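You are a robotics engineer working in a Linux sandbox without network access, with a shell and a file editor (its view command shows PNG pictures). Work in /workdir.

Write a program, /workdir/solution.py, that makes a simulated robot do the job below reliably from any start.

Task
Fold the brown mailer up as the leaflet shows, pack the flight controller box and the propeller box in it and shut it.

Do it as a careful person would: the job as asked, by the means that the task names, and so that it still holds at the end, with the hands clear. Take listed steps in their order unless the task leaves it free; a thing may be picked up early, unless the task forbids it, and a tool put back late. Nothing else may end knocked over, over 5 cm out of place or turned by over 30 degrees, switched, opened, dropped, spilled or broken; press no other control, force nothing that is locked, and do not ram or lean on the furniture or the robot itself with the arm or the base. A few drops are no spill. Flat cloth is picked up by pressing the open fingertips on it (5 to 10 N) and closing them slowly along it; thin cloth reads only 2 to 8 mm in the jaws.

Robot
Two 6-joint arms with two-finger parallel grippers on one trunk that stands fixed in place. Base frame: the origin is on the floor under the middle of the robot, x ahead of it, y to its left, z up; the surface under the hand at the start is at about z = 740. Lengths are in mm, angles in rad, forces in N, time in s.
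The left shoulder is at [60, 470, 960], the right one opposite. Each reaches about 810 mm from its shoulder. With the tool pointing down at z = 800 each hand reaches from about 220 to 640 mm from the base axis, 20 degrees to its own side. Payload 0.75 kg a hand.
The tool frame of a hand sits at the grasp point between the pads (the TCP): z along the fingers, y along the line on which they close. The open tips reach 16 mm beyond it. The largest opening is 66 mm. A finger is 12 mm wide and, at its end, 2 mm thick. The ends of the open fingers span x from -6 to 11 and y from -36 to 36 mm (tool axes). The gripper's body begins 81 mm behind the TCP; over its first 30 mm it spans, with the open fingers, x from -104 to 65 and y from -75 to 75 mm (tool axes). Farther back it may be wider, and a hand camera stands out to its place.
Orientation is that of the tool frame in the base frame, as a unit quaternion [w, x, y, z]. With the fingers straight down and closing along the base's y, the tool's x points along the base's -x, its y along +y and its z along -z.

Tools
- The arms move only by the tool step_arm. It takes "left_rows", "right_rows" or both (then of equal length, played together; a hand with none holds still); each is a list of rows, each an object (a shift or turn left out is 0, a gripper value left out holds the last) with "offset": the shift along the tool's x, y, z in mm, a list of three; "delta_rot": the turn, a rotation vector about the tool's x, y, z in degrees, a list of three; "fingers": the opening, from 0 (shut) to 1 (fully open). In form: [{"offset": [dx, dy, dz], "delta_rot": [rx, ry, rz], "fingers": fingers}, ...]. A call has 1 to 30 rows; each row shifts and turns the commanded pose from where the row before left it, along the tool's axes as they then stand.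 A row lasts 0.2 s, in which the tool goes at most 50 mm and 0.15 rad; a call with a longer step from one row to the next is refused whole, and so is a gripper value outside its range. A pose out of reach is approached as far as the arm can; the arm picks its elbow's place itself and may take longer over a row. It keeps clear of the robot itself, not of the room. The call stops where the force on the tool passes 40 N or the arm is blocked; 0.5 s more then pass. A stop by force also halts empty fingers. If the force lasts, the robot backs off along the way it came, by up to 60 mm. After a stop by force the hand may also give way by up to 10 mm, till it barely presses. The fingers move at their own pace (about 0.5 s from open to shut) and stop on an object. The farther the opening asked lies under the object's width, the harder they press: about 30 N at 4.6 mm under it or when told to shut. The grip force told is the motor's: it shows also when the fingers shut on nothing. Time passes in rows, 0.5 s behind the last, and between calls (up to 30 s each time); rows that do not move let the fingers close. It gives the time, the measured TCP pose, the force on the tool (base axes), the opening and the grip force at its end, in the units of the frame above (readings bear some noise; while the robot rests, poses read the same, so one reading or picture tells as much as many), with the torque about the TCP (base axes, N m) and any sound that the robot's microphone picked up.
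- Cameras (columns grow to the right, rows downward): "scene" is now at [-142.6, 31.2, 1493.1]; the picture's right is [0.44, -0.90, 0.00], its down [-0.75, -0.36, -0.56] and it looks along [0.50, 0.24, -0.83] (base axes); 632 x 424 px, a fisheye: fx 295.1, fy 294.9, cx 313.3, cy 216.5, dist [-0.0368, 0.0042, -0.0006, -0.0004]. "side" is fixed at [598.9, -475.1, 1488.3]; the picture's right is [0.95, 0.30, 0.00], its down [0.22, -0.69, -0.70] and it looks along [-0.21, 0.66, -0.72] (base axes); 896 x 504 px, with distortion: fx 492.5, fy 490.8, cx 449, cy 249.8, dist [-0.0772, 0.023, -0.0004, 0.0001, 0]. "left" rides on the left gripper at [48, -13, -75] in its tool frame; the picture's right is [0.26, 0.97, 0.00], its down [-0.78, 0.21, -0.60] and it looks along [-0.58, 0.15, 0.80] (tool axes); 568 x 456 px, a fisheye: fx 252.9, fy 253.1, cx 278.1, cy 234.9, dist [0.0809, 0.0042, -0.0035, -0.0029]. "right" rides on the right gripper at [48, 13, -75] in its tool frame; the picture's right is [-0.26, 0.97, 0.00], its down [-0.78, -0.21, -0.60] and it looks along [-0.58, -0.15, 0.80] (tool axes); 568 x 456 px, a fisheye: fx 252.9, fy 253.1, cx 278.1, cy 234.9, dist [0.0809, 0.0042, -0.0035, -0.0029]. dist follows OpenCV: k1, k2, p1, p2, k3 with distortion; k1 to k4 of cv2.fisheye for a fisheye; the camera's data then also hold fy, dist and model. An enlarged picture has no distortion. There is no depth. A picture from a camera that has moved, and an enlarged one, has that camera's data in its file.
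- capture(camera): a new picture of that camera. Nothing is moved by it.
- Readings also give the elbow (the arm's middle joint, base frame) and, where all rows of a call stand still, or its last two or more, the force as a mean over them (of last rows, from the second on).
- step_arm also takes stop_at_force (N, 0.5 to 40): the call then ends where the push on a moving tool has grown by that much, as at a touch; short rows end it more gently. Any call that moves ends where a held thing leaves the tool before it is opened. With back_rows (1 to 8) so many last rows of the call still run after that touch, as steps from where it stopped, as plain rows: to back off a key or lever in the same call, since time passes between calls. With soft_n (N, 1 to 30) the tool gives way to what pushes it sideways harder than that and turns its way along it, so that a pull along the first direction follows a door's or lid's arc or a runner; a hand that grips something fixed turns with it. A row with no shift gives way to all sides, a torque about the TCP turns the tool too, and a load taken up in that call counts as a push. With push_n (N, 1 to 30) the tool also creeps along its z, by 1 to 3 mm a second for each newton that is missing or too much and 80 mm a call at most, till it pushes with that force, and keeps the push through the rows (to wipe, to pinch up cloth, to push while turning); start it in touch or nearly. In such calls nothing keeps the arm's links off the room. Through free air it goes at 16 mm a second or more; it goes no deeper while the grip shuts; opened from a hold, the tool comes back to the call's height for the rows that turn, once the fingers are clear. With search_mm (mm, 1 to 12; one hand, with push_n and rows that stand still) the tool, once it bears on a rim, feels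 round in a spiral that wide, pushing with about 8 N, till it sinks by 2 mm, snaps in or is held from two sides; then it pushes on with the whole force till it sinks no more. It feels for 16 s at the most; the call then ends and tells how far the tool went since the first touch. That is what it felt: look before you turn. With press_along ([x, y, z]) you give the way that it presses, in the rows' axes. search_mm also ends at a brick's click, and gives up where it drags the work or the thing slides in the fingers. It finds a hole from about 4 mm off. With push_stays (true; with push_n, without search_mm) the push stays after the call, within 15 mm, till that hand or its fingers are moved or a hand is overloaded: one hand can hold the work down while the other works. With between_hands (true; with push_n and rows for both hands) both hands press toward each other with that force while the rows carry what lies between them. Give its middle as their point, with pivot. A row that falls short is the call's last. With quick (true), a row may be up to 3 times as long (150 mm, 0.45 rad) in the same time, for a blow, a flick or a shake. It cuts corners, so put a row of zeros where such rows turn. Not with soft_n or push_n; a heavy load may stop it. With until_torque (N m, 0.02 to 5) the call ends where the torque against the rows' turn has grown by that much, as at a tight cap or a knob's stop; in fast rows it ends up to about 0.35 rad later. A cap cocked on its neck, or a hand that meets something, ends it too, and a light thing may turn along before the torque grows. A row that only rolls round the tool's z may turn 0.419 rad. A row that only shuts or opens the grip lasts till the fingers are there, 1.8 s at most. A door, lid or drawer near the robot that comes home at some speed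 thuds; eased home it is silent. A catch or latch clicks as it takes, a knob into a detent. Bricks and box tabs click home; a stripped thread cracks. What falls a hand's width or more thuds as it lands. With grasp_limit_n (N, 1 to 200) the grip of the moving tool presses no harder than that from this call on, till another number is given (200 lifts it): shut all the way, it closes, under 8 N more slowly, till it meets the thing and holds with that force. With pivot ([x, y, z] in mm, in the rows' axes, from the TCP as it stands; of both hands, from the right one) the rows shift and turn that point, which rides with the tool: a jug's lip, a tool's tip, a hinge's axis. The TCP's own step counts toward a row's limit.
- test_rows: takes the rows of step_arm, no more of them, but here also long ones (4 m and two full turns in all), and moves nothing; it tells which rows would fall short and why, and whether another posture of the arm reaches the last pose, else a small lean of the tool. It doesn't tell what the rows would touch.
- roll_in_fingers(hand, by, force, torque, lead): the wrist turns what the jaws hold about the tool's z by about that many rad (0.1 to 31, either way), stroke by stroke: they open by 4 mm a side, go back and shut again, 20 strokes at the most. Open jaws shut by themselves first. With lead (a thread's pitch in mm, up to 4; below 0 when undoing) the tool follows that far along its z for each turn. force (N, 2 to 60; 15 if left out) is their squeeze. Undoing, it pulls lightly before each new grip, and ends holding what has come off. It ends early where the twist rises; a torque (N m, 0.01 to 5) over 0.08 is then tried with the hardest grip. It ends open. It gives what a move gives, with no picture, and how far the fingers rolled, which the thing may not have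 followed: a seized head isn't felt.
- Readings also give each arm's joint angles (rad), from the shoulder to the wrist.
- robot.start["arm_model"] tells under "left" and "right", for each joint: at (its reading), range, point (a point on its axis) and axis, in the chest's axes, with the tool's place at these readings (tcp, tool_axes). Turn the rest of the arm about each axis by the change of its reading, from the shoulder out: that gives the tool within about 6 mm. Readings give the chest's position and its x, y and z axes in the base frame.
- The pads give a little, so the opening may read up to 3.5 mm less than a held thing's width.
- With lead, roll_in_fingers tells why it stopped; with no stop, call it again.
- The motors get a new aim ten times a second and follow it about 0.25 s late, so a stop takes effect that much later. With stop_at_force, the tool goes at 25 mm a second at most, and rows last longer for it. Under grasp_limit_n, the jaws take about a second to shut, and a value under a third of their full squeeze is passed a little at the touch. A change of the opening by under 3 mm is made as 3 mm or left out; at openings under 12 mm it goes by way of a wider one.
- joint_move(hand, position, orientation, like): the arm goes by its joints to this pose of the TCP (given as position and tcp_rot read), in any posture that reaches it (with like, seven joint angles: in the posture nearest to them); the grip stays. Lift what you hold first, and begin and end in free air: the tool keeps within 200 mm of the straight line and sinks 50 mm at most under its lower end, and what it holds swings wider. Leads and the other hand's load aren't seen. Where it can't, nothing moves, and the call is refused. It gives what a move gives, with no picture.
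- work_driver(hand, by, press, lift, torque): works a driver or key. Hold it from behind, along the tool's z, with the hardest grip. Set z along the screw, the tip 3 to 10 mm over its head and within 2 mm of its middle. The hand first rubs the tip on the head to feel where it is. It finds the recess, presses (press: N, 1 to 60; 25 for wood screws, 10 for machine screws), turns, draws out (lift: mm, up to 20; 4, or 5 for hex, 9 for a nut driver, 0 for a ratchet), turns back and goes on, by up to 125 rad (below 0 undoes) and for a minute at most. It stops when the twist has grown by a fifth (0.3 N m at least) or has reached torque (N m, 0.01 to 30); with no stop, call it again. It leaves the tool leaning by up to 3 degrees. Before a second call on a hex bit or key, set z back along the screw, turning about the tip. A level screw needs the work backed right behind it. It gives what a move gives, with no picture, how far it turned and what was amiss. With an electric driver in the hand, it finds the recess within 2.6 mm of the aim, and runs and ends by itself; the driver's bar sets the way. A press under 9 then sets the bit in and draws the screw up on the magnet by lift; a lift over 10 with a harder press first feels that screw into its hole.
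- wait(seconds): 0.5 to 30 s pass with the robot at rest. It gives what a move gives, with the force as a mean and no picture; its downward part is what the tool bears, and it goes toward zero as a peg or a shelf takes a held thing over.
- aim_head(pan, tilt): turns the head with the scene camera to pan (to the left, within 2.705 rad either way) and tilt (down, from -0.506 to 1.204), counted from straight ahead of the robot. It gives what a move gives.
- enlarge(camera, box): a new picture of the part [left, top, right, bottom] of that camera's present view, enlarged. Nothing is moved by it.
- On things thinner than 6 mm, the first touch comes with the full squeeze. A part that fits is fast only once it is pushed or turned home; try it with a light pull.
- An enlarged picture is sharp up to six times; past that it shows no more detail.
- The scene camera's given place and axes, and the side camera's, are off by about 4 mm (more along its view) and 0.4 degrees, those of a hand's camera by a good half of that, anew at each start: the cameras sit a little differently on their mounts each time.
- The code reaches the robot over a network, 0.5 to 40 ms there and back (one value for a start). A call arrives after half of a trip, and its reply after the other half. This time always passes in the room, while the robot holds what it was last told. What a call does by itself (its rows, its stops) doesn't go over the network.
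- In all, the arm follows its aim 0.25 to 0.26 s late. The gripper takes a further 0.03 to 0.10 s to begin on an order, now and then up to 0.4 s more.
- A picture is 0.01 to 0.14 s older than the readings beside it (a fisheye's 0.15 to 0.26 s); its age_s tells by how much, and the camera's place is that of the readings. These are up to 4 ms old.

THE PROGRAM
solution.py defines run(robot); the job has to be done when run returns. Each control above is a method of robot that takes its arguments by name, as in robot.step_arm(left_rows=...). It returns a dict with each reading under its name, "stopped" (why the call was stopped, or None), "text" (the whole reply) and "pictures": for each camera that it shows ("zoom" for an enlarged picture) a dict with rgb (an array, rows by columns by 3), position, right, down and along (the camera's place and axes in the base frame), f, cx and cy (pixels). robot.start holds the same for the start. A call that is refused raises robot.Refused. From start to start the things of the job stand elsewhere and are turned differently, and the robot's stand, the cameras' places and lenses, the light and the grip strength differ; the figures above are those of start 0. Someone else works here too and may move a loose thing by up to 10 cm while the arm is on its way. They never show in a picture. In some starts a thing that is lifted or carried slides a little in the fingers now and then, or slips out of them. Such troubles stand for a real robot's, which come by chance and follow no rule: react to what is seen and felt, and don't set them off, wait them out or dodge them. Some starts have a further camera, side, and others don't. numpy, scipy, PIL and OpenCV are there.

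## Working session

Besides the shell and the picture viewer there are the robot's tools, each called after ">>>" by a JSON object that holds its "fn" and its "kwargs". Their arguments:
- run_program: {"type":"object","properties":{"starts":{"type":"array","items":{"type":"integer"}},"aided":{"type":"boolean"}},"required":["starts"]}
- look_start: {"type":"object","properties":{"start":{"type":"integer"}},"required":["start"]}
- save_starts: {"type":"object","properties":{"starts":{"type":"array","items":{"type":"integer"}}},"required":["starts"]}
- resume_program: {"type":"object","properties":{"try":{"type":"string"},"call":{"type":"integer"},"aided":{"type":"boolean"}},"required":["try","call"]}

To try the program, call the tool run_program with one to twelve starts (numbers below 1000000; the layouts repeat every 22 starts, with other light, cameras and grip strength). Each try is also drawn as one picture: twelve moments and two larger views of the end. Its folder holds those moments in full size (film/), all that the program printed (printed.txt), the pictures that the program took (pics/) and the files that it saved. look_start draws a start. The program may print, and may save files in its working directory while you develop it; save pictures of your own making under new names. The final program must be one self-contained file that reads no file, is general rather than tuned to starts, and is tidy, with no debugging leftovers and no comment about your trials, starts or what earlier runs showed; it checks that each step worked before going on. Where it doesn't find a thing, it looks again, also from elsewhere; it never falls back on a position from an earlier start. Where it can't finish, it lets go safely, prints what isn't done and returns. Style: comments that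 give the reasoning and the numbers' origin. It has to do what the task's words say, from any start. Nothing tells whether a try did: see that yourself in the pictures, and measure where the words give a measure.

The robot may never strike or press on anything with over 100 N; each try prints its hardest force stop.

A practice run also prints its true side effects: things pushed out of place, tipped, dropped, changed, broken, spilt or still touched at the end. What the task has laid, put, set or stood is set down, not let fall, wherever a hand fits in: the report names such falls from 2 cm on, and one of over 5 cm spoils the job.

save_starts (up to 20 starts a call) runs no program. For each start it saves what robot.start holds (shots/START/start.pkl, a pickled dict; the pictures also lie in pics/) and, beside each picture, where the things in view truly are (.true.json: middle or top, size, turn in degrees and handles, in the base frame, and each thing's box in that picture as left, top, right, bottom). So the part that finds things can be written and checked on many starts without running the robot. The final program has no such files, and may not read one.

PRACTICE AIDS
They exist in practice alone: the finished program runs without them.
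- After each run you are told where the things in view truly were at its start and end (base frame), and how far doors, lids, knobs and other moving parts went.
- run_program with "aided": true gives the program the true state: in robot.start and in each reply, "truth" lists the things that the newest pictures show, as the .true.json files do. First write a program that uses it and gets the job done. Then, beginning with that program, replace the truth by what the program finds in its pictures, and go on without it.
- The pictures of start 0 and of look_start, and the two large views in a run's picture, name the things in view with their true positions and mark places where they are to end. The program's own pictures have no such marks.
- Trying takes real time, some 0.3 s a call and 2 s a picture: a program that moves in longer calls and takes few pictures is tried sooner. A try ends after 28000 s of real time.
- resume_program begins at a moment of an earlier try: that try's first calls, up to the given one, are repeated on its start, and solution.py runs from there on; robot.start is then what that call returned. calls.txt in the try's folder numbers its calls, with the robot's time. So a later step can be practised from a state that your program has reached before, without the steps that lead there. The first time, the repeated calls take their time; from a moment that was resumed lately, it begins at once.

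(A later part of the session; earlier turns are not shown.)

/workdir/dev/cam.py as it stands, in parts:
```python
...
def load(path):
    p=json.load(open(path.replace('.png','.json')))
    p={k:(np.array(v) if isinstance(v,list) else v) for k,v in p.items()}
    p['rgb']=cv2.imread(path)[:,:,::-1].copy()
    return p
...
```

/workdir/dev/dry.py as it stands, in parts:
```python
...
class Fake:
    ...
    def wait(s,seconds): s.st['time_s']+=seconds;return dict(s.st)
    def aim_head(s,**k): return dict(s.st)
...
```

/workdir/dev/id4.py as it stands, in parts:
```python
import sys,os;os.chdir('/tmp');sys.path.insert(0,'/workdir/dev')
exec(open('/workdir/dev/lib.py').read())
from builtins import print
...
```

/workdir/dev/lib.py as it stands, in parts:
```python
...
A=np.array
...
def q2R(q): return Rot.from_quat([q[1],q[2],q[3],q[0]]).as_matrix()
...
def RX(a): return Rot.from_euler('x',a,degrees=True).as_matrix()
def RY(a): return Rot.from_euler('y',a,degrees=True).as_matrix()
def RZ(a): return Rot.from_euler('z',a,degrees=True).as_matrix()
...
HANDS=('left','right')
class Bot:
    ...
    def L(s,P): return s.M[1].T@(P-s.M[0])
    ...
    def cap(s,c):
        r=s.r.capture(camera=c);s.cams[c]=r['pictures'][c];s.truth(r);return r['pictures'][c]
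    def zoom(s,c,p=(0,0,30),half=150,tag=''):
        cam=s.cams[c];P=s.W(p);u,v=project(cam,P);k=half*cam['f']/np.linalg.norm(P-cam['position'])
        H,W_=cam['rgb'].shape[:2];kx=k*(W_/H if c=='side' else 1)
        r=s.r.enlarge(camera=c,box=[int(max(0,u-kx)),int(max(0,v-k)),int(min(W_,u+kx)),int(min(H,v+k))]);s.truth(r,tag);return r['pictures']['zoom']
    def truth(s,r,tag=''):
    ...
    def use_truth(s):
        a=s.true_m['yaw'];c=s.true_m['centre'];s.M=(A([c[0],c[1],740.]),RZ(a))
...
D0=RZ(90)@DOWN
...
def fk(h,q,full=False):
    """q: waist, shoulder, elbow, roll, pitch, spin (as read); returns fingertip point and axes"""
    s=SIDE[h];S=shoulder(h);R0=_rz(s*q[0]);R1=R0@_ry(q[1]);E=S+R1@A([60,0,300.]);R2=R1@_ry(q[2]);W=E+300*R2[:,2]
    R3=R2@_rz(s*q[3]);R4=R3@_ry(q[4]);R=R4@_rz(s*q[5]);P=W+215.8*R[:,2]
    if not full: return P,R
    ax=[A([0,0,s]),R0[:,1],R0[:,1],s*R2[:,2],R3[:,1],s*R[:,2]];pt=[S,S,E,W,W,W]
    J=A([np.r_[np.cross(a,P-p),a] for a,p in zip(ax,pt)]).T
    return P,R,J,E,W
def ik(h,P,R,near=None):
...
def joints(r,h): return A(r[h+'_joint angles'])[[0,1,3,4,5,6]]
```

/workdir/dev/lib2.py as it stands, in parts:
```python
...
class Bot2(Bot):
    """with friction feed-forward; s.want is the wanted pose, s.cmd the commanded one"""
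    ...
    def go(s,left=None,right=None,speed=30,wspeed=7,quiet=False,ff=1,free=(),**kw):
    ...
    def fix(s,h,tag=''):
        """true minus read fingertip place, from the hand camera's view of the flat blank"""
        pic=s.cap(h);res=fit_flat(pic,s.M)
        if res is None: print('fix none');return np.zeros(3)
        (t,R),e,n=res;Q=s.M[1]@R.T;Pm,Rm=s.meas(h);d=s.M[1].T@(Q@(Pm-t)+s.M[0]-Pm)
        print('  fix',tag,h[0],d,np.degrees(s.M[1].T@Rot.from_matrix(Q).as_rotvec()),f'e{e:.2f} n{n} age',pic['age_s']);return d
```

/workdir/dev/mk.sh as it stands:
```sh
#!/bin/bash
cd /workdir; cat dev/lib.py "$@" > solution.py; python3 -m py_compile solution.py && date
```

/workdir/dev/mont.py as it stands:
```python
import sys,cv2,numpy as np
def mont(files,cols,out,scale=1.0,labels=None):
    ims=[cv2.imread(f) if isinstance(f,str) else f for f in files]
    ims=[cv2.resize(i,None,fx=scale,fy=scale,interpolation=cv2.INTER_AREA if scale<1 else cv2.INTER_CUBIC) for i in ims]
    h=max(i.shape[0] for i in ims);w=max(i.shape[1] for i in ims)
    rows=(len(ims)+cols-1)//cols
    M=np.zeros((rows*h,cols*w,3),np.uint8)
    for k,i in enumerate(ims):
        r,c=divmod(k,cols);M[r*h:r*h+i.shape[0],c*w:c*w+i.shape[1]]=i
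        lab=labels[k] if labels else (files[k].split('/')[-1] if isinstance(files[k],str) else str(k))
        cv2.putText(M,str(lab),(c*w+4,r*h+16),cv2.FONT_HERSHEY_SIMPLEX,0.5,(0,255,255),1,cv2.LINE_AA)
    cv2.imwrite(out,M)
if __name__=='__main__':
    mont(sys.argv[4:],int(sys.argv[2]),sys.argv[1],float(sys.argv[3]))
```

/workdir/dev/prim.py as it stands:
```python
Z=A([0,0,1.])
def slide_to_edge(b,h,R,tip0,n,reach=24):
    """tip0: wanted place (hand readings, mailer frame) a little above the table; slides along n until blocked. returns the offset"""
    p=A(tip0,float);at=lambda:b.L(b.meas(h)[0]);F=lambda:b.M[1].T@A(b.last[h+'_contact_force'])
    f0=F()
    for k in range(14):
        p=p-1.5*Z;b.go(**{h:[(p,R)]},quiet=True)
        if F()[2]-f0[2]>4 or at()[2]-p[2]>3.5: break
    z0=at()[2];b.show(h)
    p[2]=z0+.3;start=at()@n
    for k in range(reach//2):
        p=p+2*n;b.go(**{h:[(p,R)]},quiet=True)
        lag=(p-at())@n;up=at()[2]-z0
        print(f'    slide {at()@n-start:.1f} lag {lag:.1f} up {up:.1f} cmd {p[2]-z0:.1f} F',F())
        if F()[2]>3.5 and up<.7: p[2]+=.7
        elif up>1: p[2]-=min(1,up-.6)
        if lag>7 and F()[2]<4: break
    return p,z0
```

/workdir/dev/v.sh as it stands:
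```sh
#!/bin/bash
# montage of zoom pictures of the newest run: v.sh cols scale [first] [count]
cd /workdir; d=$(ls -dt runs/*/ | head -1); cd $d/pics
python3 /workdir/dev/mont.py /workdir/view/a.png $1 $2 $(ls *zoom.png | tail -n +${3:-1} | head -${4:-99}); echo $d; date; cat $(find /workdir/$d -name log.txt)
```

View /workdir/view/a.png

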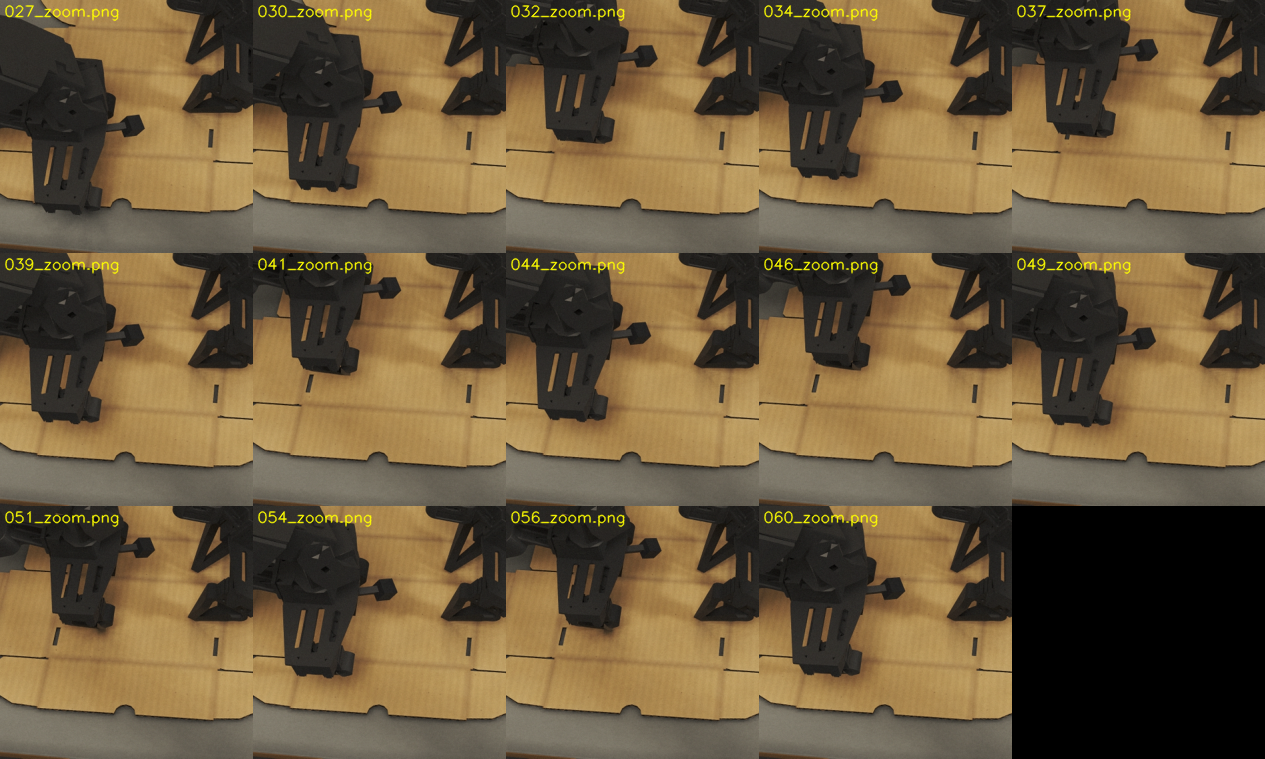

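```bash
cd /workdir; sed -i 's/def slide_to_edge(b,h,R,tip0,n,reach=24):/def slide_to_edge(b,h,R,tip0,n,reach=30,load=13):/; s/if lag>7 and F()\[2\]<4: break/if lag>load: break/; s/if F()\[2\]>3.5 and up<.7: p\[2\]+=.7/if F()[2]>3.5 and up<.5: p[2]+=.7/' dev/prim.py
python3 - <<'E'
s=open('/workdir/dev/lib.py').read()
s=s.replace("        out=[]\n","        out=[];s.ang=getattr(s,'ang',{});s.ang.update({x['name'][13:]:x['now'] for x in t if 'now' in x})\n")
open('/workdir/dev/lib.py','w').write(s)
E
cat > dev/e3.py <<'E'
def run(robot):
    b=Bot2(robot,watch=900);b.truth(robot.start);b.use_truth()
    robot.aim_head(pan=0.1,tilt=0.95);b.cap('scene')
    RH=RY(35)@RZ(90)@D0      # right hand: closing along y, body leaning to the right
    X=-30;a=12
    RL=RX(a)@RZ(90)@D0
    off=33*A([0,-np.cos(np.radians(a)),-np.sin(np.radians(a))])
    b.go(left=[((X,-100,250),RZ(90)@D0,1),(A([X,-130,40])-off,RL)],right=[((100,0,250),RH,1),((60,10,40),RH,1)],free=HANDS)
    robot.wait(seconds=1)
    dl=b.fix('left');dr=b.fix('right')
    f=lambda y,z,x=X:(A([x,y,z])-dl-off,RL)
    b.go(right=[(A([60,15,12])-dr,RH)],left=[f(-128,8)],speed=15,free=HANDS)
    b.go(right=[(A([60,15,2])-dr,RH),(A([60-9,15+7,-14])-dr,RH)],speed=4)
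    for k in range(3):
        b.zoom('scene',(0,-40,20),130,'held');b.use_truth()
        b.go(left=[f(-135,30),f(-126,6)],speed=15,free=['left'])
        p,z0=slide_to_edge(b,'left',RL,f(-126,6)[0],A([0,1.,0]))
        p=b.L(b.want['left'][0])
        arc=lambda t,dr=0:(p+A([0,58-(58-dr)*np.cos(np.radians(t)),(58-dr)*np.sin(np.radians(t))]),RL)
        b.go(left=[arc(t,2) for t in (5,10)],speed=5)
        b.zoom('scene',(0,-40,20),130,'10')
        b.go(left=[arc(t,2) for t in (15,25,35)],speed=5)
        b.zoom('scene',(0,-40,20),130,'35')
        if b.ang['front wall']>20: break
    else: return
    def g(t,r=45):
        t=np.radians(t);return f(-56.5-r*np.cos(t)-2*np.sin(t),r*np.sin(t)+3)
    b.go(left=[g(30,80),g(3,75),g(10,50)],speed=15)
    b.zoom('scene',(0,-40,20),130,'rel')
    for top in (90,120,150,180,184):
        b.go(left=[g(t) for t in np.linspace(30,top,8)],speed=12)
        b.zoom('scene',(0,-40,20),130,f'push {top}')
        if top>180: robot.wait(seconds=10)
        b.go(left=[g(t) for t in np.linspace(top,30,8)],speed=15,quiet=True)
        b.zoom('scene',(0,-40,20),130,'rel')
E
sed -i 's/^r=Fake/_t=S.Bot.truth\ndef tr(s,r,tag=""): _t(s,r,tag);s.ang={k:99 for k in s.ang}\nS.Bot.truth=tr\nr=Fake/' dev/dry.py
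dev/mk.sh dev/flat.py dev/lib2.py dev/prim.py dev/e3.py; python3 dev/dry.py 3
```

```text
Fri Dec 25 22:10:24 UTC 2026
dry ok, time 74
```

>>> {"fn": "run_program", "kwargs": {"starts": [3], "aided": true}}

```text
start 3: the program ran to its end; ended at 58 s after 73 calls; force stops 0; side effects: mailer is still touched; picture: runs/019_start3/film.png
truly, at the start (base frame, mm): brown mailer middle [392.0, 135.0, 741.0], turned -87.0 degrees; flight controller box middle [451.0, -175.0, 749.0], turned -166.0 degrees; brown mailer inside top [396.0, 135.0, 743.0], turned -87.0 degrees; propeller box middle [396.0, 494.0, 749.0], turned 2.0 degrees; brown mailer right front ear middle [311.0, 16.0, 741.0], turned to -0.0 degrees (shut 90.0, open 0.0); brown mailer right outer wall middle [398.0, 10.0, 741.0], turned to -0.0 degrees (shut 90.0, open 0.0); brown mailer right wall top middle [399.0, -25.0, 741.0], turned to 0.0 degrees (shut 90.0, open 0.0); brown mailer right inner wall middle [401.0, -59.0, 741.0], turned to 0.0 degrees (shut 90.0, open 0.0); brown mailer right back ear middle [484.0, 24.0, 741.0], turned to 0.0 degrees (shut 90.0, open 0.0); brown mailer front wall middle [304.0, 131.0, 741.0], turned to 0.0 degrees (shut 90.0, open 0.0); brown mailer left inner wall middle [384.0, 329.0, 741.0], turned to 0.0 degrees (shut 90.0, open 0.0); brown mailer left wall top middle [385.0, 295.0, 741.0], turned to 0.0 degrees (shut 90.0, open 0.0); brown mailer left outer wall middle [387.0, 260.0, 741.0], turned to -0.0 degrees (shut 90.0, open 0.0); brown mailer back wall middle [480.0, 139.0, 741.0], turned to -0.0 degrees (shut 90.0, open 0.0); brown mailer left front ear middle [300.0, 246.0, 741.0], turned to -0.0 degrees (shut 90.0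, open 0.0); brown mailer left back ear middle [474.0, 254.0, 741.0], turned to 0.0 degrees (shut 90.0, open 0.0)
truly, at the end (base frame, mm): brown mailer middle [421.0, 150.0, 741.0], turned -96.0 degrees; flight controller box middle [451.0, -175.0, 749.0], turned -166.0 degrees; brown mailer inside top [425.0, 150.0, 743.0], turned -96.0 degrees; propeller box middle [396.0, 494.0, 749.0], turned 2.0 degrees; brown mailer front wall middle [333.0, 159.0, 742.0], turned to 0.1 degrees (shut 90.0, open 0.0); brown mailer right outer wall middle [408.0, 26.0, 742.0], turned to 0.0 degrees (shut 90.0, open 0.0); brown mailer right back ear middle [495.0, 27.0, 742.0], turned to 0.0 degrees (shut 90.0, open 0.0); brown mailer back wall middle [508.0, 141.0, 741.0], turned to -0.0 degrees (shut 90.0, open 0.0); brown mailer right wall top middle [404.0, -9.0, 742.0], turned to -0.0 degrees (shut 90.0, open 0.0); brown mailer left front ear middle [346.0, 274.0, 742.0], turned to -0.0 degrees (shut 90.0, open 0.0); brown mailer right front ear middle [323.0, 45.0, 742.0], turned to 0.0 degrees (shut 90.0, open 0.0); brown mailer right inner wall middle [401.0, -43.0, 742.0], turned to -0.0 degrees (shut 90.0, open 0.0); brown mailer left outer wall middle [433.0, 275.0, 742.0], turned to 0.2 degrees (shut 90.0, open 0.0); brown mailer left wall top middle [437.0, 309.0, 742.0], turned to -0.0 degrees (shut 90.0, open 0.0); brown mailer right lid wing middle [584.0, 28.0, 742.0], turned to 0.0 degrees (shut 90.0, open 0.0); brown mailer lid middle [594.0, 133.0, 742.0], turned to 0.0 degrees (shut 90.0, open 0.0)
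truly, parts that move: brown mailer right front ear turns from 90 (shut) to 0 (open) degrees: -0 at the start, -0 to -0 on the way, 0 at the end; brown mailer right outer wall turns from 90 (shut) to 0 (open) degrees: -0 at the start, -0 to 0.1 on the way, 0 at the end; brown mailer right wall top turns from 90 (shut) to 0 (open) degrees: 0 at the start, 0 to 0 on the way, -0 at the end; brown mailer right inner wall turns from 90 (shut) to 0 (open) degrees: 0 at the start, 0 to 0 on the way, -0 at the end; brown mailer right back ear turns from 90 (shut) to 0 (open) degrees: 0 at the start, 0 to 0 on the way, 0 at the end; brown mailer front wall turns from 90 (shut) to 0 (open) degrees: 0 at the start, 0 to 7.7 on the way, 0.1 at the end; brown mailer left inner wall turns from 90 (shut) to 0 (open) degrees: 0 at the start, 0 to 0 on the way, 0 at the end; brown mailer left wall top turns from 90 (shut) to 0 (open) degrees: 0 at the start, 0 to 0 on the way, -0 at the end
```

```bash
cd /workdir; dev/v.sh 5 0.4
```

```text
runs/019_start3/
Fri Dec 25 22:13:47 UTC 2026
 T  M[392.0, 135.0, 741.0] y-87.0 t0
 T  M[392.0, 135.0, 741.0] y-87.0 t0
  t6 l at [-31.1 -95.5  47.2] err [-1.1  2.2  0.3] F [0.6 1.1 1.8] gap 66.0
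  t6 r at [60.5 10.1 41.8] err [0.5 0.1 1.8] F [ 3.7 -3.9  0.8] gap 66.0
 T  M[392.0, 135.0, 741.0] y-87.0 t0
  fix  l [ 4.8 -2.7 -2. ] [ 0.7 -0.4 -1. ] e0.09 n66 age 0.175
 T  M[392.0, 135.0, 741.0] y-87.0 t0
  fix  r [6.2 4.1 7. ] [-0.6  1.4  1.4] e0.11 n104 age 0.202
  t9 l at [-36.1 -92.2  16.8] err [-1.3  0.8 -0.1] F [0.4 0.6 1.7] gap 66.0
  t9 r at [54.3 11.2  5.1] err [0.5 0.3 0.1] F [ 3.9 -3.9  2.6] gap 66.0
  t11 r at [34.8 25.1  3.3] err [-10.    7.2  24.3] F [ 8.8 -5.  15.7] gap 66.0
 T held M[403.0, 154.0, 741.0] y-87.0 t0
  t12 l at [-33.8 -90.6  14.5] err [ 1.   0.4 -0.4] F [-2.3 -2.4  1.7] gap 66.0
  t17 l at [-34.8 -90.3   8.1] err [0.  0.7 2.2] F [-0.7 -2.2  9.3] gap 66.0
    slide 0.5 lag 0.8 up 1.5 cmd 0.3 F [-0.8 -1.2 -3.1]
    slide 1.9 lag 1.4 up -0.1 cmd -0.6 F [-2.5 -3.5  2.1]
    slide 2.0 lag 3.3 up -0.3 cmd -0.6 F [-3.6 -4.4  4.2]
    slide 3.0 lag 4.3 up -0.4 cmd 0.1 F [-3.4 -3.9  2.2]
    slide 4.1 lag 5.1 up -0.5 cmd 0.1 F [-3.4 -5.3  2.8]
    slide 5.2 lag 6.0 up -0.4 cmd 0.1 F [-3.8 -5.3  3.1]
    slide 5.8 lag 7.4 up -0.6 cmd 0.1 F [-4.2 -5.7  4.6]
    slide 6.7 lag 8.5 up -0.4 cmd 0.8 F [-2.4 -5.8  1.3]
    slide 7.0 lag 10.2 up -0.7 cmd 0.8 F [-5.  -7.7  4.9]
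    slide 7.1 lag 12.1 up -0.8 cmd 1.5 F [ -5.9 -10.    6.1]
    slide 7.3 lag 14.0 up -1.0 cmd 2.2 F [ -6.1 -10.3   5.2]
  t26 l at [-37.1 -76.9  15.8] err [ -2.3 -10.7  -4.2] F [-2.8 -4.2 -5.4] gap 66.0
 T 10 M[409.0, 154.0, 741.0] y-90.0 t0 FW=8
  t28 l at [-34.8 -59.1  43.4] err [ 0.1 -2.2  1. ] F [-0.7 -1.4 -2.8] gap 66.0
 T 35 M[410.0, 154.0, 741.0] y-90.0 t0
 T held M[410.0, 154.0, 741.0] y-90.0 t0
  t29 l at [-35.9 -92.7  15.6] err [-1.  -1.7  0.8] F [-3.5 -1.6  1.2] gap 66.0
  t33 l at [-34.4 -90.5   8. ] err [0.5 0.5 0.6] F [-5.1 -5.2  8.6] gap 66.0
    slide -0.1 lag 1.5 up -0.1 cmd 0.3 F [-2.8 -5.4  4.9]
    slide 0.4 lag 3.0 up -0.4 cmd 1.0 F [-4.3 -4.7  3.6]
    slide 4.1 lag 1.4 up 0.4 cmd 1.7 F [-2.9 -3.3  1.2]
    slide 4.4 lag 3.0 up 0.4 cmd 1.7 F [-3.6 -3.4  1.1]
    slide 4.9 lag 4.6 up -0.5 cmd 1.7 F [-3.7 -4.3  1.9]
    slide 5.1 lag 6.4 up -0.5 cmd 1.7 F [-4.2 -6.5  2.8]
    slide 5.1 lag 8.4 up -0.7 cmd 1.7 F [-4.6 -9.3  3.8]
    slide 5.9 lag 9.6 up -0.4 cmd 2.4 F [-4.5 -8.9  2.2]
    slide 6.2 lag 11.2 up -0.6 cmd 2.4 F [-5.2 -9.9  3.6]
    slide 6.3 lag 13.2 up -0.6 cmd 3.1 F [ -7.  -11.6   6.6]
  t41 l at [-36.4 -78.1  14.4] err [ -1.5 -10.   -6.4] F [-2.4 -6.1 -4.7] gap 66.0
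 T 10 M[415.0, 152.0, 741.0] y-93.0 t0 FW=7
  t42 l at [-34.2 -59.4  43. ] err [ 0.7 -0.5 -0.1] F [-1.1 -0.9 -2.3] gap 66.0
 T 35 M[416.0, 152.0, 741.0] y-93.0 t0
 T held M[416.0, 152.0, 741.0] y-93.0 t0
  t44 l at [-34.  -90.1  14.2] err [ 0.9  0.9 -0.7] F [-2.6 -2.7  1.3] gap 66.0
  t48 l at [-36.5 -90.6   7.8] err [-1.6  0.4  0.5] F [ 0.7 -0.3  5.6] gap 66.0
    slide 0.0 lag 1.6 up -0.1 cmd 0.3 F [-3.6 -4.3  3.7]
    slide 2.8 lag 0.8 up 0.6 cmd 1.0 F [-2.9 -1.9  0.6]
    slide 5.1 lag 0.5 up 1.2 cmd 1.0 F [-2.6 -3.1  1. ]
    slide 5.0 lag 2.6 up -0.3 cmd 0.4 F [-1.9 -3.5  2.8]
    slide 5.3 lag 4.3 up -0.3 cmd 0.4 F [-3.2 -5.1  2.5]
    slide 5.4 lag 6.2 up -0.5 cmd 0.4 F [-3.9 -7.8  5.3]
    slide 5.4 lag 8.2 up -0.5 cmd 1.1 F [-4.6 -8.2  5.9]
    slide 5.6 lag 10.0 up -0.4 cmd 1.8 F [ -4.9 -10.2   6.2]
    slide 5.6 lag 12.0 up -0.5 cmd 2.5 F [ -5.4 -10.6   6.3]
    slide 5.9 lag 13.7 up -0.6 cmd 3.2 F [ -4.9 -10.5   4. ]
  t56 l at [-37.1 -79.4  15.2] err [ -2.3 -11.2  -5.6] F [-2.5 -6.7 -4.9] gap 66.0
 T 10 M[421.0, 150.0, 741.0] y-96.0 t0 FW=7
  t58 l at [-34.  -59.7  44.5] err [ 0.8 -0.8  1.4] F [ 0.2 -1.8 -3.4] gap 66.0
 T 35 M[421.0, 150.0, 741.0] y-96.0 t0
```

View /workdir/view/a.png

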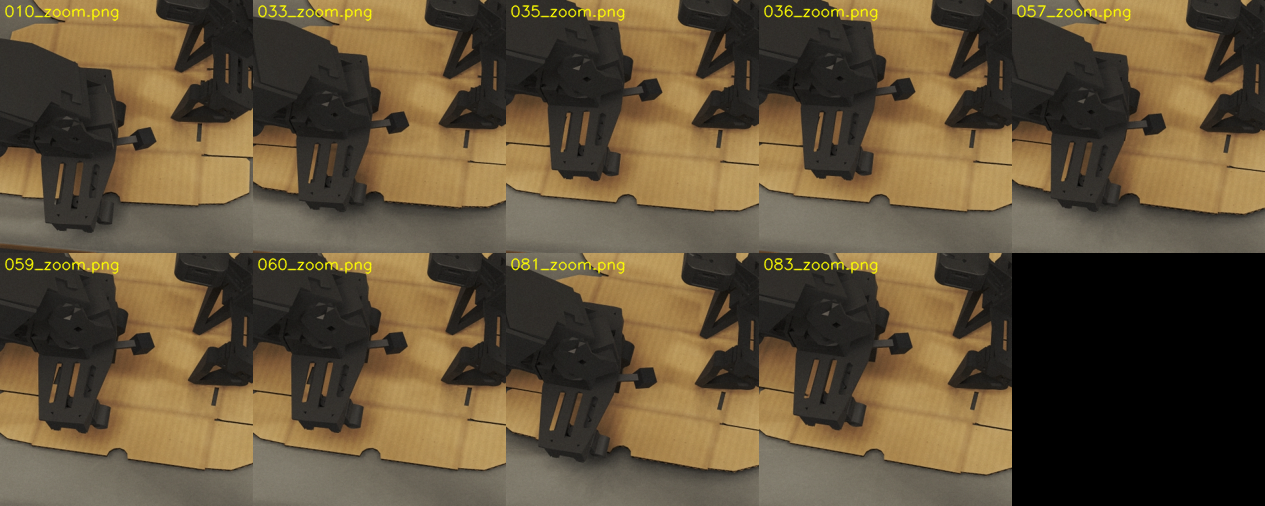

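```bash
cd /workdir
cat > dev/e3.py <<'E'
def run(robot):
    b=Bot2(robot,watch=900);b.truth(robot.start);b.use_truth()
    robot.aim_head(pan=0.0,tilt=0.95);b.cap('scene')
    RH=RY(-12)@RZ(90)@D0
    Y=-83;a=15
    RL=RY(a)@D0
    off=33*A([np.cos(np.radians(a)),0,-np.sin(np.radians(a))])
    b.go(right=[((150,Y,250),RY(5)@D0,1),(A([150,Y,40])-off,RL)],left=[((-100,-60,250),RH,1),((-60,-60,40),RH,1)],free=HANDS)
    robot.wait(seconds=1)
    dl=b.fix('left');dr=b.fix('right')
    f=lambda x,z,y=Y:(A([x,y,z])-dr-off,RL)
    b.go(left=[(A([-60,-60,12])-dl,RH)],right=[f(150,12)],speed=15,free=HANDS)
    b.go(left=[(A([-60,-60,-3])-dl,RH)],speed=4)
    Zm=lambda t:b.zoom('scene',(70,-70,20),90,t)
    for k in range(3):
        Zm('held');b.use_truth()
        b.go(right=[f(152,30),f(149,6)],speed=15,free=['right'])
        p,z0=slide_to_edge(b,'right',RL,f(149,6)[0],A([-1,0.,0]),load=9)
        p=b.L(b.want['right'][0])
        arc=lambda t,dr=0:(p+A([-50+(50-dr)*np.cos(np.radians(t)),0,(50-dr)*np.sin(np.radians(t))]),RL)
        b.go(right=[arc(t,1) for t in (5,15,25,35,45)],speed=5)
        Zm('45')
        if b.ang['right front ear']>20: break
    else: return
    def g(t,r=40):
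        t=np.radians(t);return (A([90+r*np.cos(t)+2*np.sin(t),Y,r*np.sin(t)+3])-dr,RY(30)@D0,0)
    b.go(right=[f(165,35),g(10,85),g(0,70),g(10,45)],speed=15)
    Zm('rel')
    for top in (90,120,150,180,184):
        b.go(right=[g(t) for t in np.linspace(30,top,8)],speed=12)
        Zm(f'push {top}')
        if top>180: robot.wait(seconds=10)
        b.go(right=[g(t) for t in np.linspace(top,20,8)],speed=15,quiet=True)
        Zm('rel')
E
dev/mk.sh dev/flat.py dev/lib2.py dev/prim.py dev/e3.py; python3 dev/dry.py 3
```

```text
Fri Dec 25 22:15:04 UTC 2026
dry ok, time 72
```

>>> {"fn": "run_program", "kwargs": {"starts": [3], "aided": true}}

```text
start 3: the program ran to its end; ended at 64 s after 47 calls; force stops 0; side effects: mailer front is still touched; picture: runs/020_start3/film.png
truly, at the start (base frame, mm): brown mailer middle [392.0, 135.0, 741.0], turned -87.0 degrees; flight controller box middle [451.0, -175.0, 749.0], turned -166.0 degrees; brown mailer inside top [396.0, 135.0, 743.0], turned -87.0 degrees; propeller box middle [396.0, 494.0, 749.0], turned 2.0 degrees; brown mailer right front ear middle [311.0, 16.0, 741.0], turned to -0.0 degrees (shut 90.0, open 0.0); brown mailer right outer wall middle [398.0, 10.0, 741.0], turned to -0.0 degrees (shut 90.0, open 0.0); brown mailer right wall top middle [399.0, -25.0, 741.0], turned to 0.0 degrees (shut 90.0, open 0.0); brown mailer right inner wall middle [401.0, -59.0, 741.0], turned to 0.0 degrees (shut 90.0, open 0.0); brown mailer right back ear middle [484.0, 24.0, 741.0], turned to 0.0 degrees (shut 90.0, open 0.0); brown mailer front wall middle [304.0, 131.0, 741.0], turned to 0.0 degrees (shut 90.0, open 0.0); brown mailer left inner wall middle [384.0, 329.0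, 741.0], turned to 0.0 degrees (shut 90.0, open 0.0); brown mailer left wall top middle [385.0, 295.0, 741.0], turned to 0.0 degrees (shut 90.0, open 0.0); brown mailer left outer wall middle [387.0, 260.0, 741.0], turned to -0.0 degrees (shut 90.0, open 0.0); brown mailer back wall middle [480.0, 139.0, 741.0], turned to -0.0 degrees (shut 90.0, open 0.0); brown mailer left front ear middle [300.0, 246.0, 741.0], turned to -0.0 degrees (shut 90.0, open 0.0); brown mailer left back ear middle [474.0, 254.0, 741.0], turned to 0.0 degrees (shut 90.0, open 0.0)
truly, at the end (base frame, mm): brown mailer middle [396.0, 142.0, 742.0], turned -84.0 degrees; flight controller box middle [451.0, -175.0, 749.0], turned -166.0 degrees; brown mailer inside top [400.0, 142.0, 743.0], turned -84.0 degrees; propeller box middle [396.0, 494.0, 749.0], turned 2.0 degrees; brown mailer right front ear middle [318.0, 49.0, 766.0], turned to 103.5 degrees (shut 90.0, open 0.0); brown mailer left front ear middle [299.0, 247.0, 742.0], turned to 0.0 degrees (shut 90.0, open 0.0); brown mailer front wall middle [309.0, 133.0, 741.0], turned to 0.0 degrees (shut 90.0, open 0.0); brown mailer left outer wall middle [384.0, 266.0, 742.0], turned to 0.0 degrees (shut 90.0, open 0.0); brown mailer right outer wall middle [408.0, 17.0, 742.0], turned to 0.0 degrees (shut 90.0, open 0.0); brown mailer right wall top middle [412.0, -17.0, 742.0], turned to -0.0 degrees (shut 90.0, open 0.0); brown mailer right inner wall middle [415.0, -52.0, 742.0], turned to -0.0 degrees (shut 90.0, open 0.0); brown mailer left wall top middle [380.0, 301.0, 742.0], turned to -0.0 degrees (shut 90.0, open 0.0); brown mailer left inner wall middle [377.0, 335.0, 742.0], turned to -0.0 degrees (shut 90.0, open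 0.0); brown mailer left back ear middle [471.0, 265.0, 742.0], turned to 0.0 degrees (shut 90.0, open 0.0); brown mailer back wall middle [484.0, 150.0, 742.0], turned to -0.0 degrees (shut 90.0, open 0.0); brown mailer right back ear middle [494.0, 36.0, 742.0], turned to 0.0 degrees (shut 90.0, open 0.0)
truly, parts that move: brown mailer right front ear turns from 90 (shut) to 0 (open) degrees: -0 at the start, -0 to 172 on the way, 103.5 at the end; brown mailer right outer wall turns from 90 (shut) to 0 (open) degrees: -0 at the start, -0 to 0.1 on the way, 0 at the end; brown mailer right wall top turns from 90 (shut) to 0 (open) degrees: 0 at the start, 0 to 0 on the way, -0 at the end; brown mailer right inner wall turns from 90 (shut) to 0 (open) degrees: 0 at the start, 0 to 0 on the way, -0 at the end; brown mailer right back ear turns from 90 (shut) to 0 (open) degrees: 0 at the start, 0 to 0 on the way, 0 at the end; brown mailer front wall turns from 90 (shut) to 0 (open) degrees: 0 at the start, 0 to 0 on the way, 0 at the end; brown mailer left inner wall turns from 90 (shut) to 0 (open) degrees: 0 at the start, 0 to 0 on the way, -0 at the end; brown mailer left wall top turns from 90 (shut) to 0 (open) degrees: 0 at the start, 0 to 0 on the way, -0 at the end
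```

```bash
cd /workdir; dev/v.sh 5 0.4
```

```text
runs/020_start3/
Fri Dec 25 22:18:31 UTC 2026
 T  M[392.0, 135.0, 741.0] y-87.0 t0
 T  M[392.0, 135.0, 741.0] y-87.0 t0
  t6 l at [-61.1 -60.2  40.2] err [-1.1 -0.2  0.2] F [-0.4  0.1  1.8] gap 66.0
  t6 r at [119.6 -84.3  49.8] err [ 1.5 -1.3  1.3] F [-1.6  0.3  0.6] gap 66.0
 T  M[392.0, 135.0, 741.0] y-87.0 t0
  fix  l [ 3.1 -2.3 -3.7] [ 1.  -0.1 -1. ] e0.08 n63 age 0.189
 T  M[392.0, 135.0, 741.0] y-87.0 t0
  fix  r [3.8 1.8 6.7] [-1.3  0.9  1.2] e0.10 n168 age 0.228
  t9 l at [-63.6 -56.   16. ] err [-0.5  1.8  0.2] F [1.3 0.4 0.7] gap 66.0
  t9 r at [113.5 -82.6  15.1] err [-0.9  2.3  1.2] F [ 4.8 -1.8  1.6] gap 66.0
  t10 l at [-63.6 -56.5   4.5] err [-0.5  1.2  3.7] F [-3.6  0.3 14.8] gap 66.0
 T held M[392.0, 135.0, 742.0] y-87.0 t0
  t12 r at [113.2 -83.8   6.8] err [-0.2  1.  -1.1] F [ 3.8 -2.9  1.6] gap 66.0
  t14 r at [111.4 -84.6   6.3] err [-1.9  0.3  4.5] F [ 6.4 -2.9  7.4] gap 66.0
    slide 1.0 lag -0.9 up 2.0 cmd 0.3 F [ 1.  -1.  -1.2]
    slide 1.9 lag 0.2 up -0.2 cmd -0.7 F [ 4.2 -2.8  2.2]
    slide 2.3 lag 1.8 up -0.3 cmd -0.7 F [ 5.8 -3.1  2.5]
    slide 4.1 lag 2.0 up -0.1 cmd -0.7 F [ 5.9 -3.   1.1]
    slide 4.4 lag 3.7 up -0.4 cmd -0.7 F [ 8.8 -4.4  4. ]
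    slide 4.4 lag 5.7 up -0.7 cmd 0.0 F [10.7 -5.8  5.5]
    slide 4.4 lag 7.6 up -0.8 cmd 0.7 F [12.7 -6.7  6.1]
    slide 4.6 lag 9.5 up -0.9 cmd 1.4 F [13.2 -5.7  6.6]
  t23 r at [ 92.6 -77.1  40.9] err [10.6  7.7 -1.5] F [13.7 -4.7  6.7] gap 66.0
 T 45 M[394.0, 138.0, 742.0] y-86.0 t0 RFE=43
  t26 r at [137.1 -86.6   2.3] err [ 6.3 -1.8 -1.9] F [10.7 -5.9  3.3] gap 0.0
 T rel M[394.0, 138.0, 742.0] y-86.0 t0 RFE=15
  t28 r at [ 90.  -83.   36.3] err [ 1.8  1.8 -0. ] F [ 6.  -1.7  1.6] gap 0.0
 T push 90 M[396.0, 142.0, 742.0] y-84.0 t0 RFE=87
 T rel M[396.0, 142.0, 742.0] y-84.0 t0 RFE=42
  t32 r at [ 69.  -83.8  30.2] err [ 1.1  1.  -0.8] F [ 3.9 -3.   2.4] gap 0.0
 T push 120 M[396.0, 142.0, 742.0] y-84.0 t0 RFE=120
 T rel M[396.0, 142.0, 742.0] y-84.0 t0 RFE=60
  t37 r at [ 53.5 -84.3  17.3] err [1.  0.6 1. ] F [ 4.9 -3.2  2.6] gap 0.0
 T push 150 M[396.0, 142.0, 742.0] y-84.0 t0 RFE=150
 T rel M[396.0, 142.0, 742.0] y-84.0 t0 RFE=76
  t43 r at [ 43.9 -83.2   4.9] err [-2.3  1.6  8.6] F [11.6 -5.1 10.7] gap 0.0
 T push 180 M[396.0, 142.0, 742.0] y-84.0 t0 RFE=172
 T rel M[396.0, 142.0, 742.0] y-84.0 t0 RFE=91
  t50 r at [ 45.3 -83.    4.3] err [-0.9  1.8 10.8] F [15.2 -6.6 14.6] gap 0.0
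 T push 184 M[396.0, 142.0, 742.0] y-84.0 t0 RFE=172
 T rel M[396.0, 142.0, 742.0] y-84.0 t0 RFE=104
```

View /workdir/view/a.png

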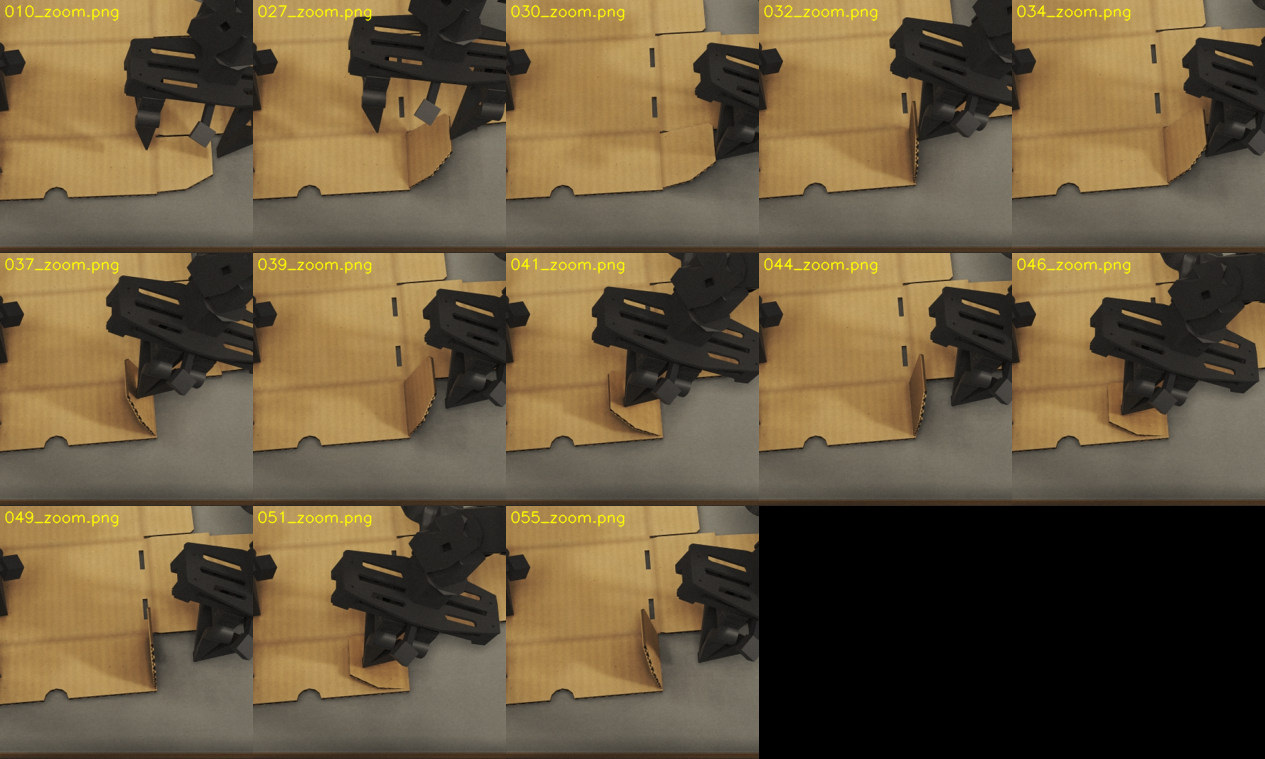

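```bash
cd /workdir
cat > dev/id4.py <<'E'
import sys,os;os.chdir('/tmp');sys.path.insert(0,'/workdir/dev')
exec(open('/workdir/dev/lib.py').read())
from builtins import print
np.set_printoptions(precision=2)
import cv2
im=np.full((800,1500,3),255,np.uint8)
for hi,h in enumerate(HANDS):
  for run,col in zip(sys.argv[1:],[(255,0,0),(0,160,0),(0,0,255),(0,0,0),(200,0,200)]):
    rec=pickle.load(open(f'/workdir/runs/{run}/rec.pkl','rb'));prev=None
    for d in rec:
        r=d['r']
        if r['stopped']: break
        q=joints(r,h);qc=ik(h,*d['cmd'][h],q)
        R=q2R(r[h+'_tcp_rot']);qm=ik(h,A(r[h+'_position'])+16*R[:,2],R,q)
        P,R,J,_,_=fk(h,q,True)
        F=A(r[h+'_contact_force']);T=A(r[h+'_wrist_torque'])*1000+np.cross(-16*R[:,2],F)
        tau=J.T@np.r_[F,T]/1000;dq=1000*(qm-qc)
        for j in range(5):
            c=(150+300*j,200+400*hi);cv2.line(im,(c[0]-140,c[1]),(c[0]+140,c[1]),(200,200,200));cv2.line(im,(c[0],c[1]-190),(c[0],c[1]+190),(200,200,200))
            cv2.circle(im,(int(c[0]+dq[j]*3),int(c[1]-tau[j]*(20 if j in(1,2) else 60))),2,col,-1)
cv2.imwrite('/workdir/view/a.png',im)
E
python3 dev/id4.py 017_start3 018_start3 019_start3 020_start3
```

```text
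(no output)
```

View /workdir/view/a.png

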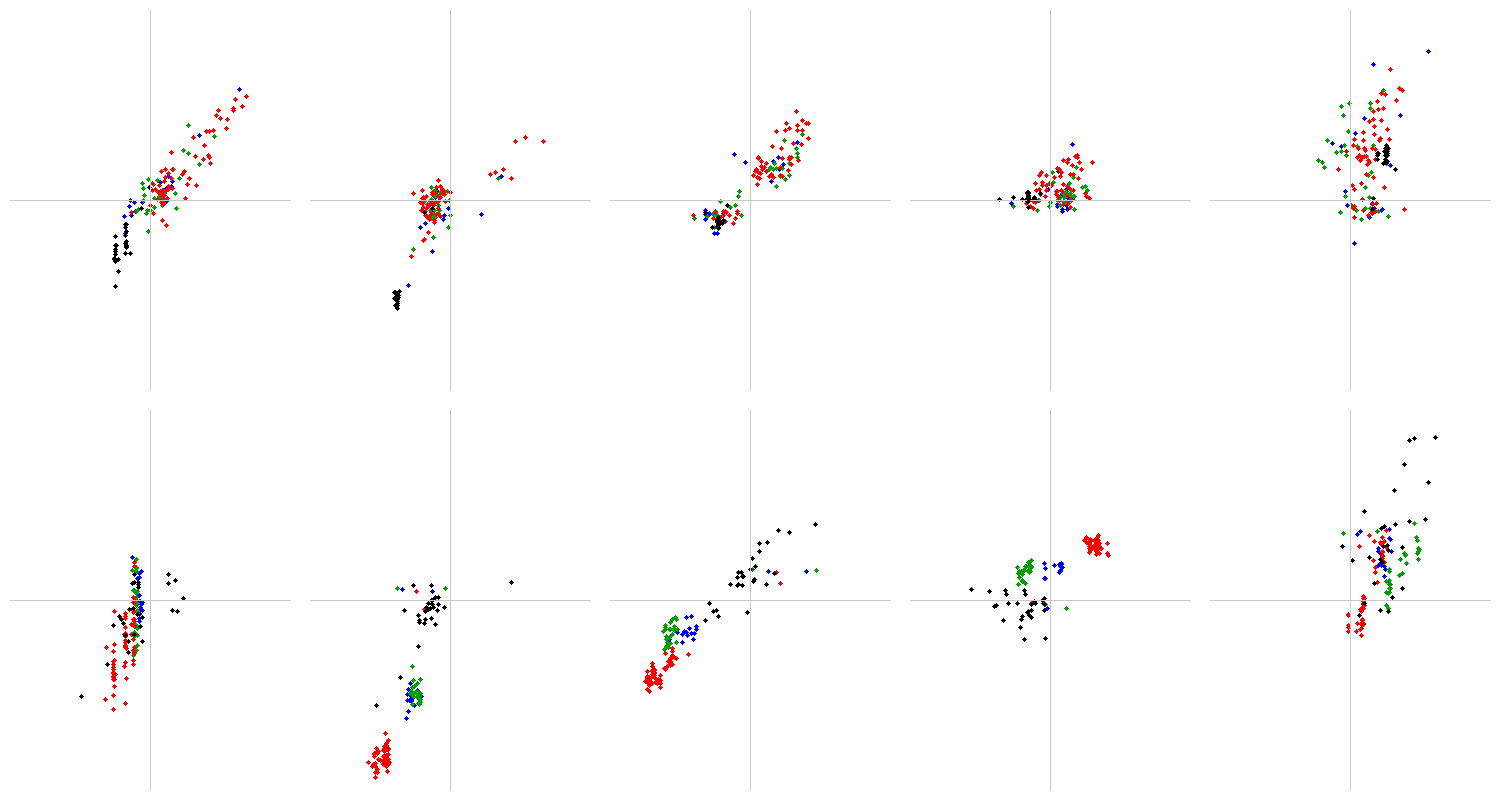

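```bash
cd /workdir; ls view; ls runs/003_start0/pics runs/004_start0/pics runs/005_start0/pics | head -70
```

```text
a.png
b.png
runs/003_start0/pics:
000_left.json
000_left.png
000_right.json
000_right.png
000_scene.json
000_scene.png
000_side.json
000_side.png
001_zoom.json
001_zoom.png
003_scene.json
003_scene.png
004_zoom.json
004_zoom.png
005_zoom.json
005_zoom.png
006_zoom.json
006_zoom.png
007_zoom.json
007_zoom.png
008_zoom.json
008_zoom.png
009_zoom.json
009_zoom.png

runs/004_start0/pics:
000_left.json
000_left.png
000_right.json
000_right.png
000_scene.json
000_scene.png
000_side.json
000_side.png
003_scene.json
003_scene.png
004_zoom.json
004_zoom.png
005_zoom.json
005_zoom.png
006_zoom.json
006_zoom.png
007_zoom.json
007_zoom.png
008_zoom.json
008_zoom.png
009_zoom.json
009_zoom.png
010_zoom.json
010_zoom.png

runs/005_start0/pics:
000_left.json
000_left.png
000_right.json
000_right.png
000_scene.json
000_scene.png
000_side.json
000_side.png
024_scene.json
024_scene.png
027_zoom.json
027_zoom.png
028_zoom.json
028_zoom.png
032_zoom.json
032_zoom.png
033_zoom.json
```

```bash
cd /workdir; python3 dev/mont.py view/a.png 4 0.5 runs/003_start0/pics/*zoom.png
```

```text
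(no output)
```

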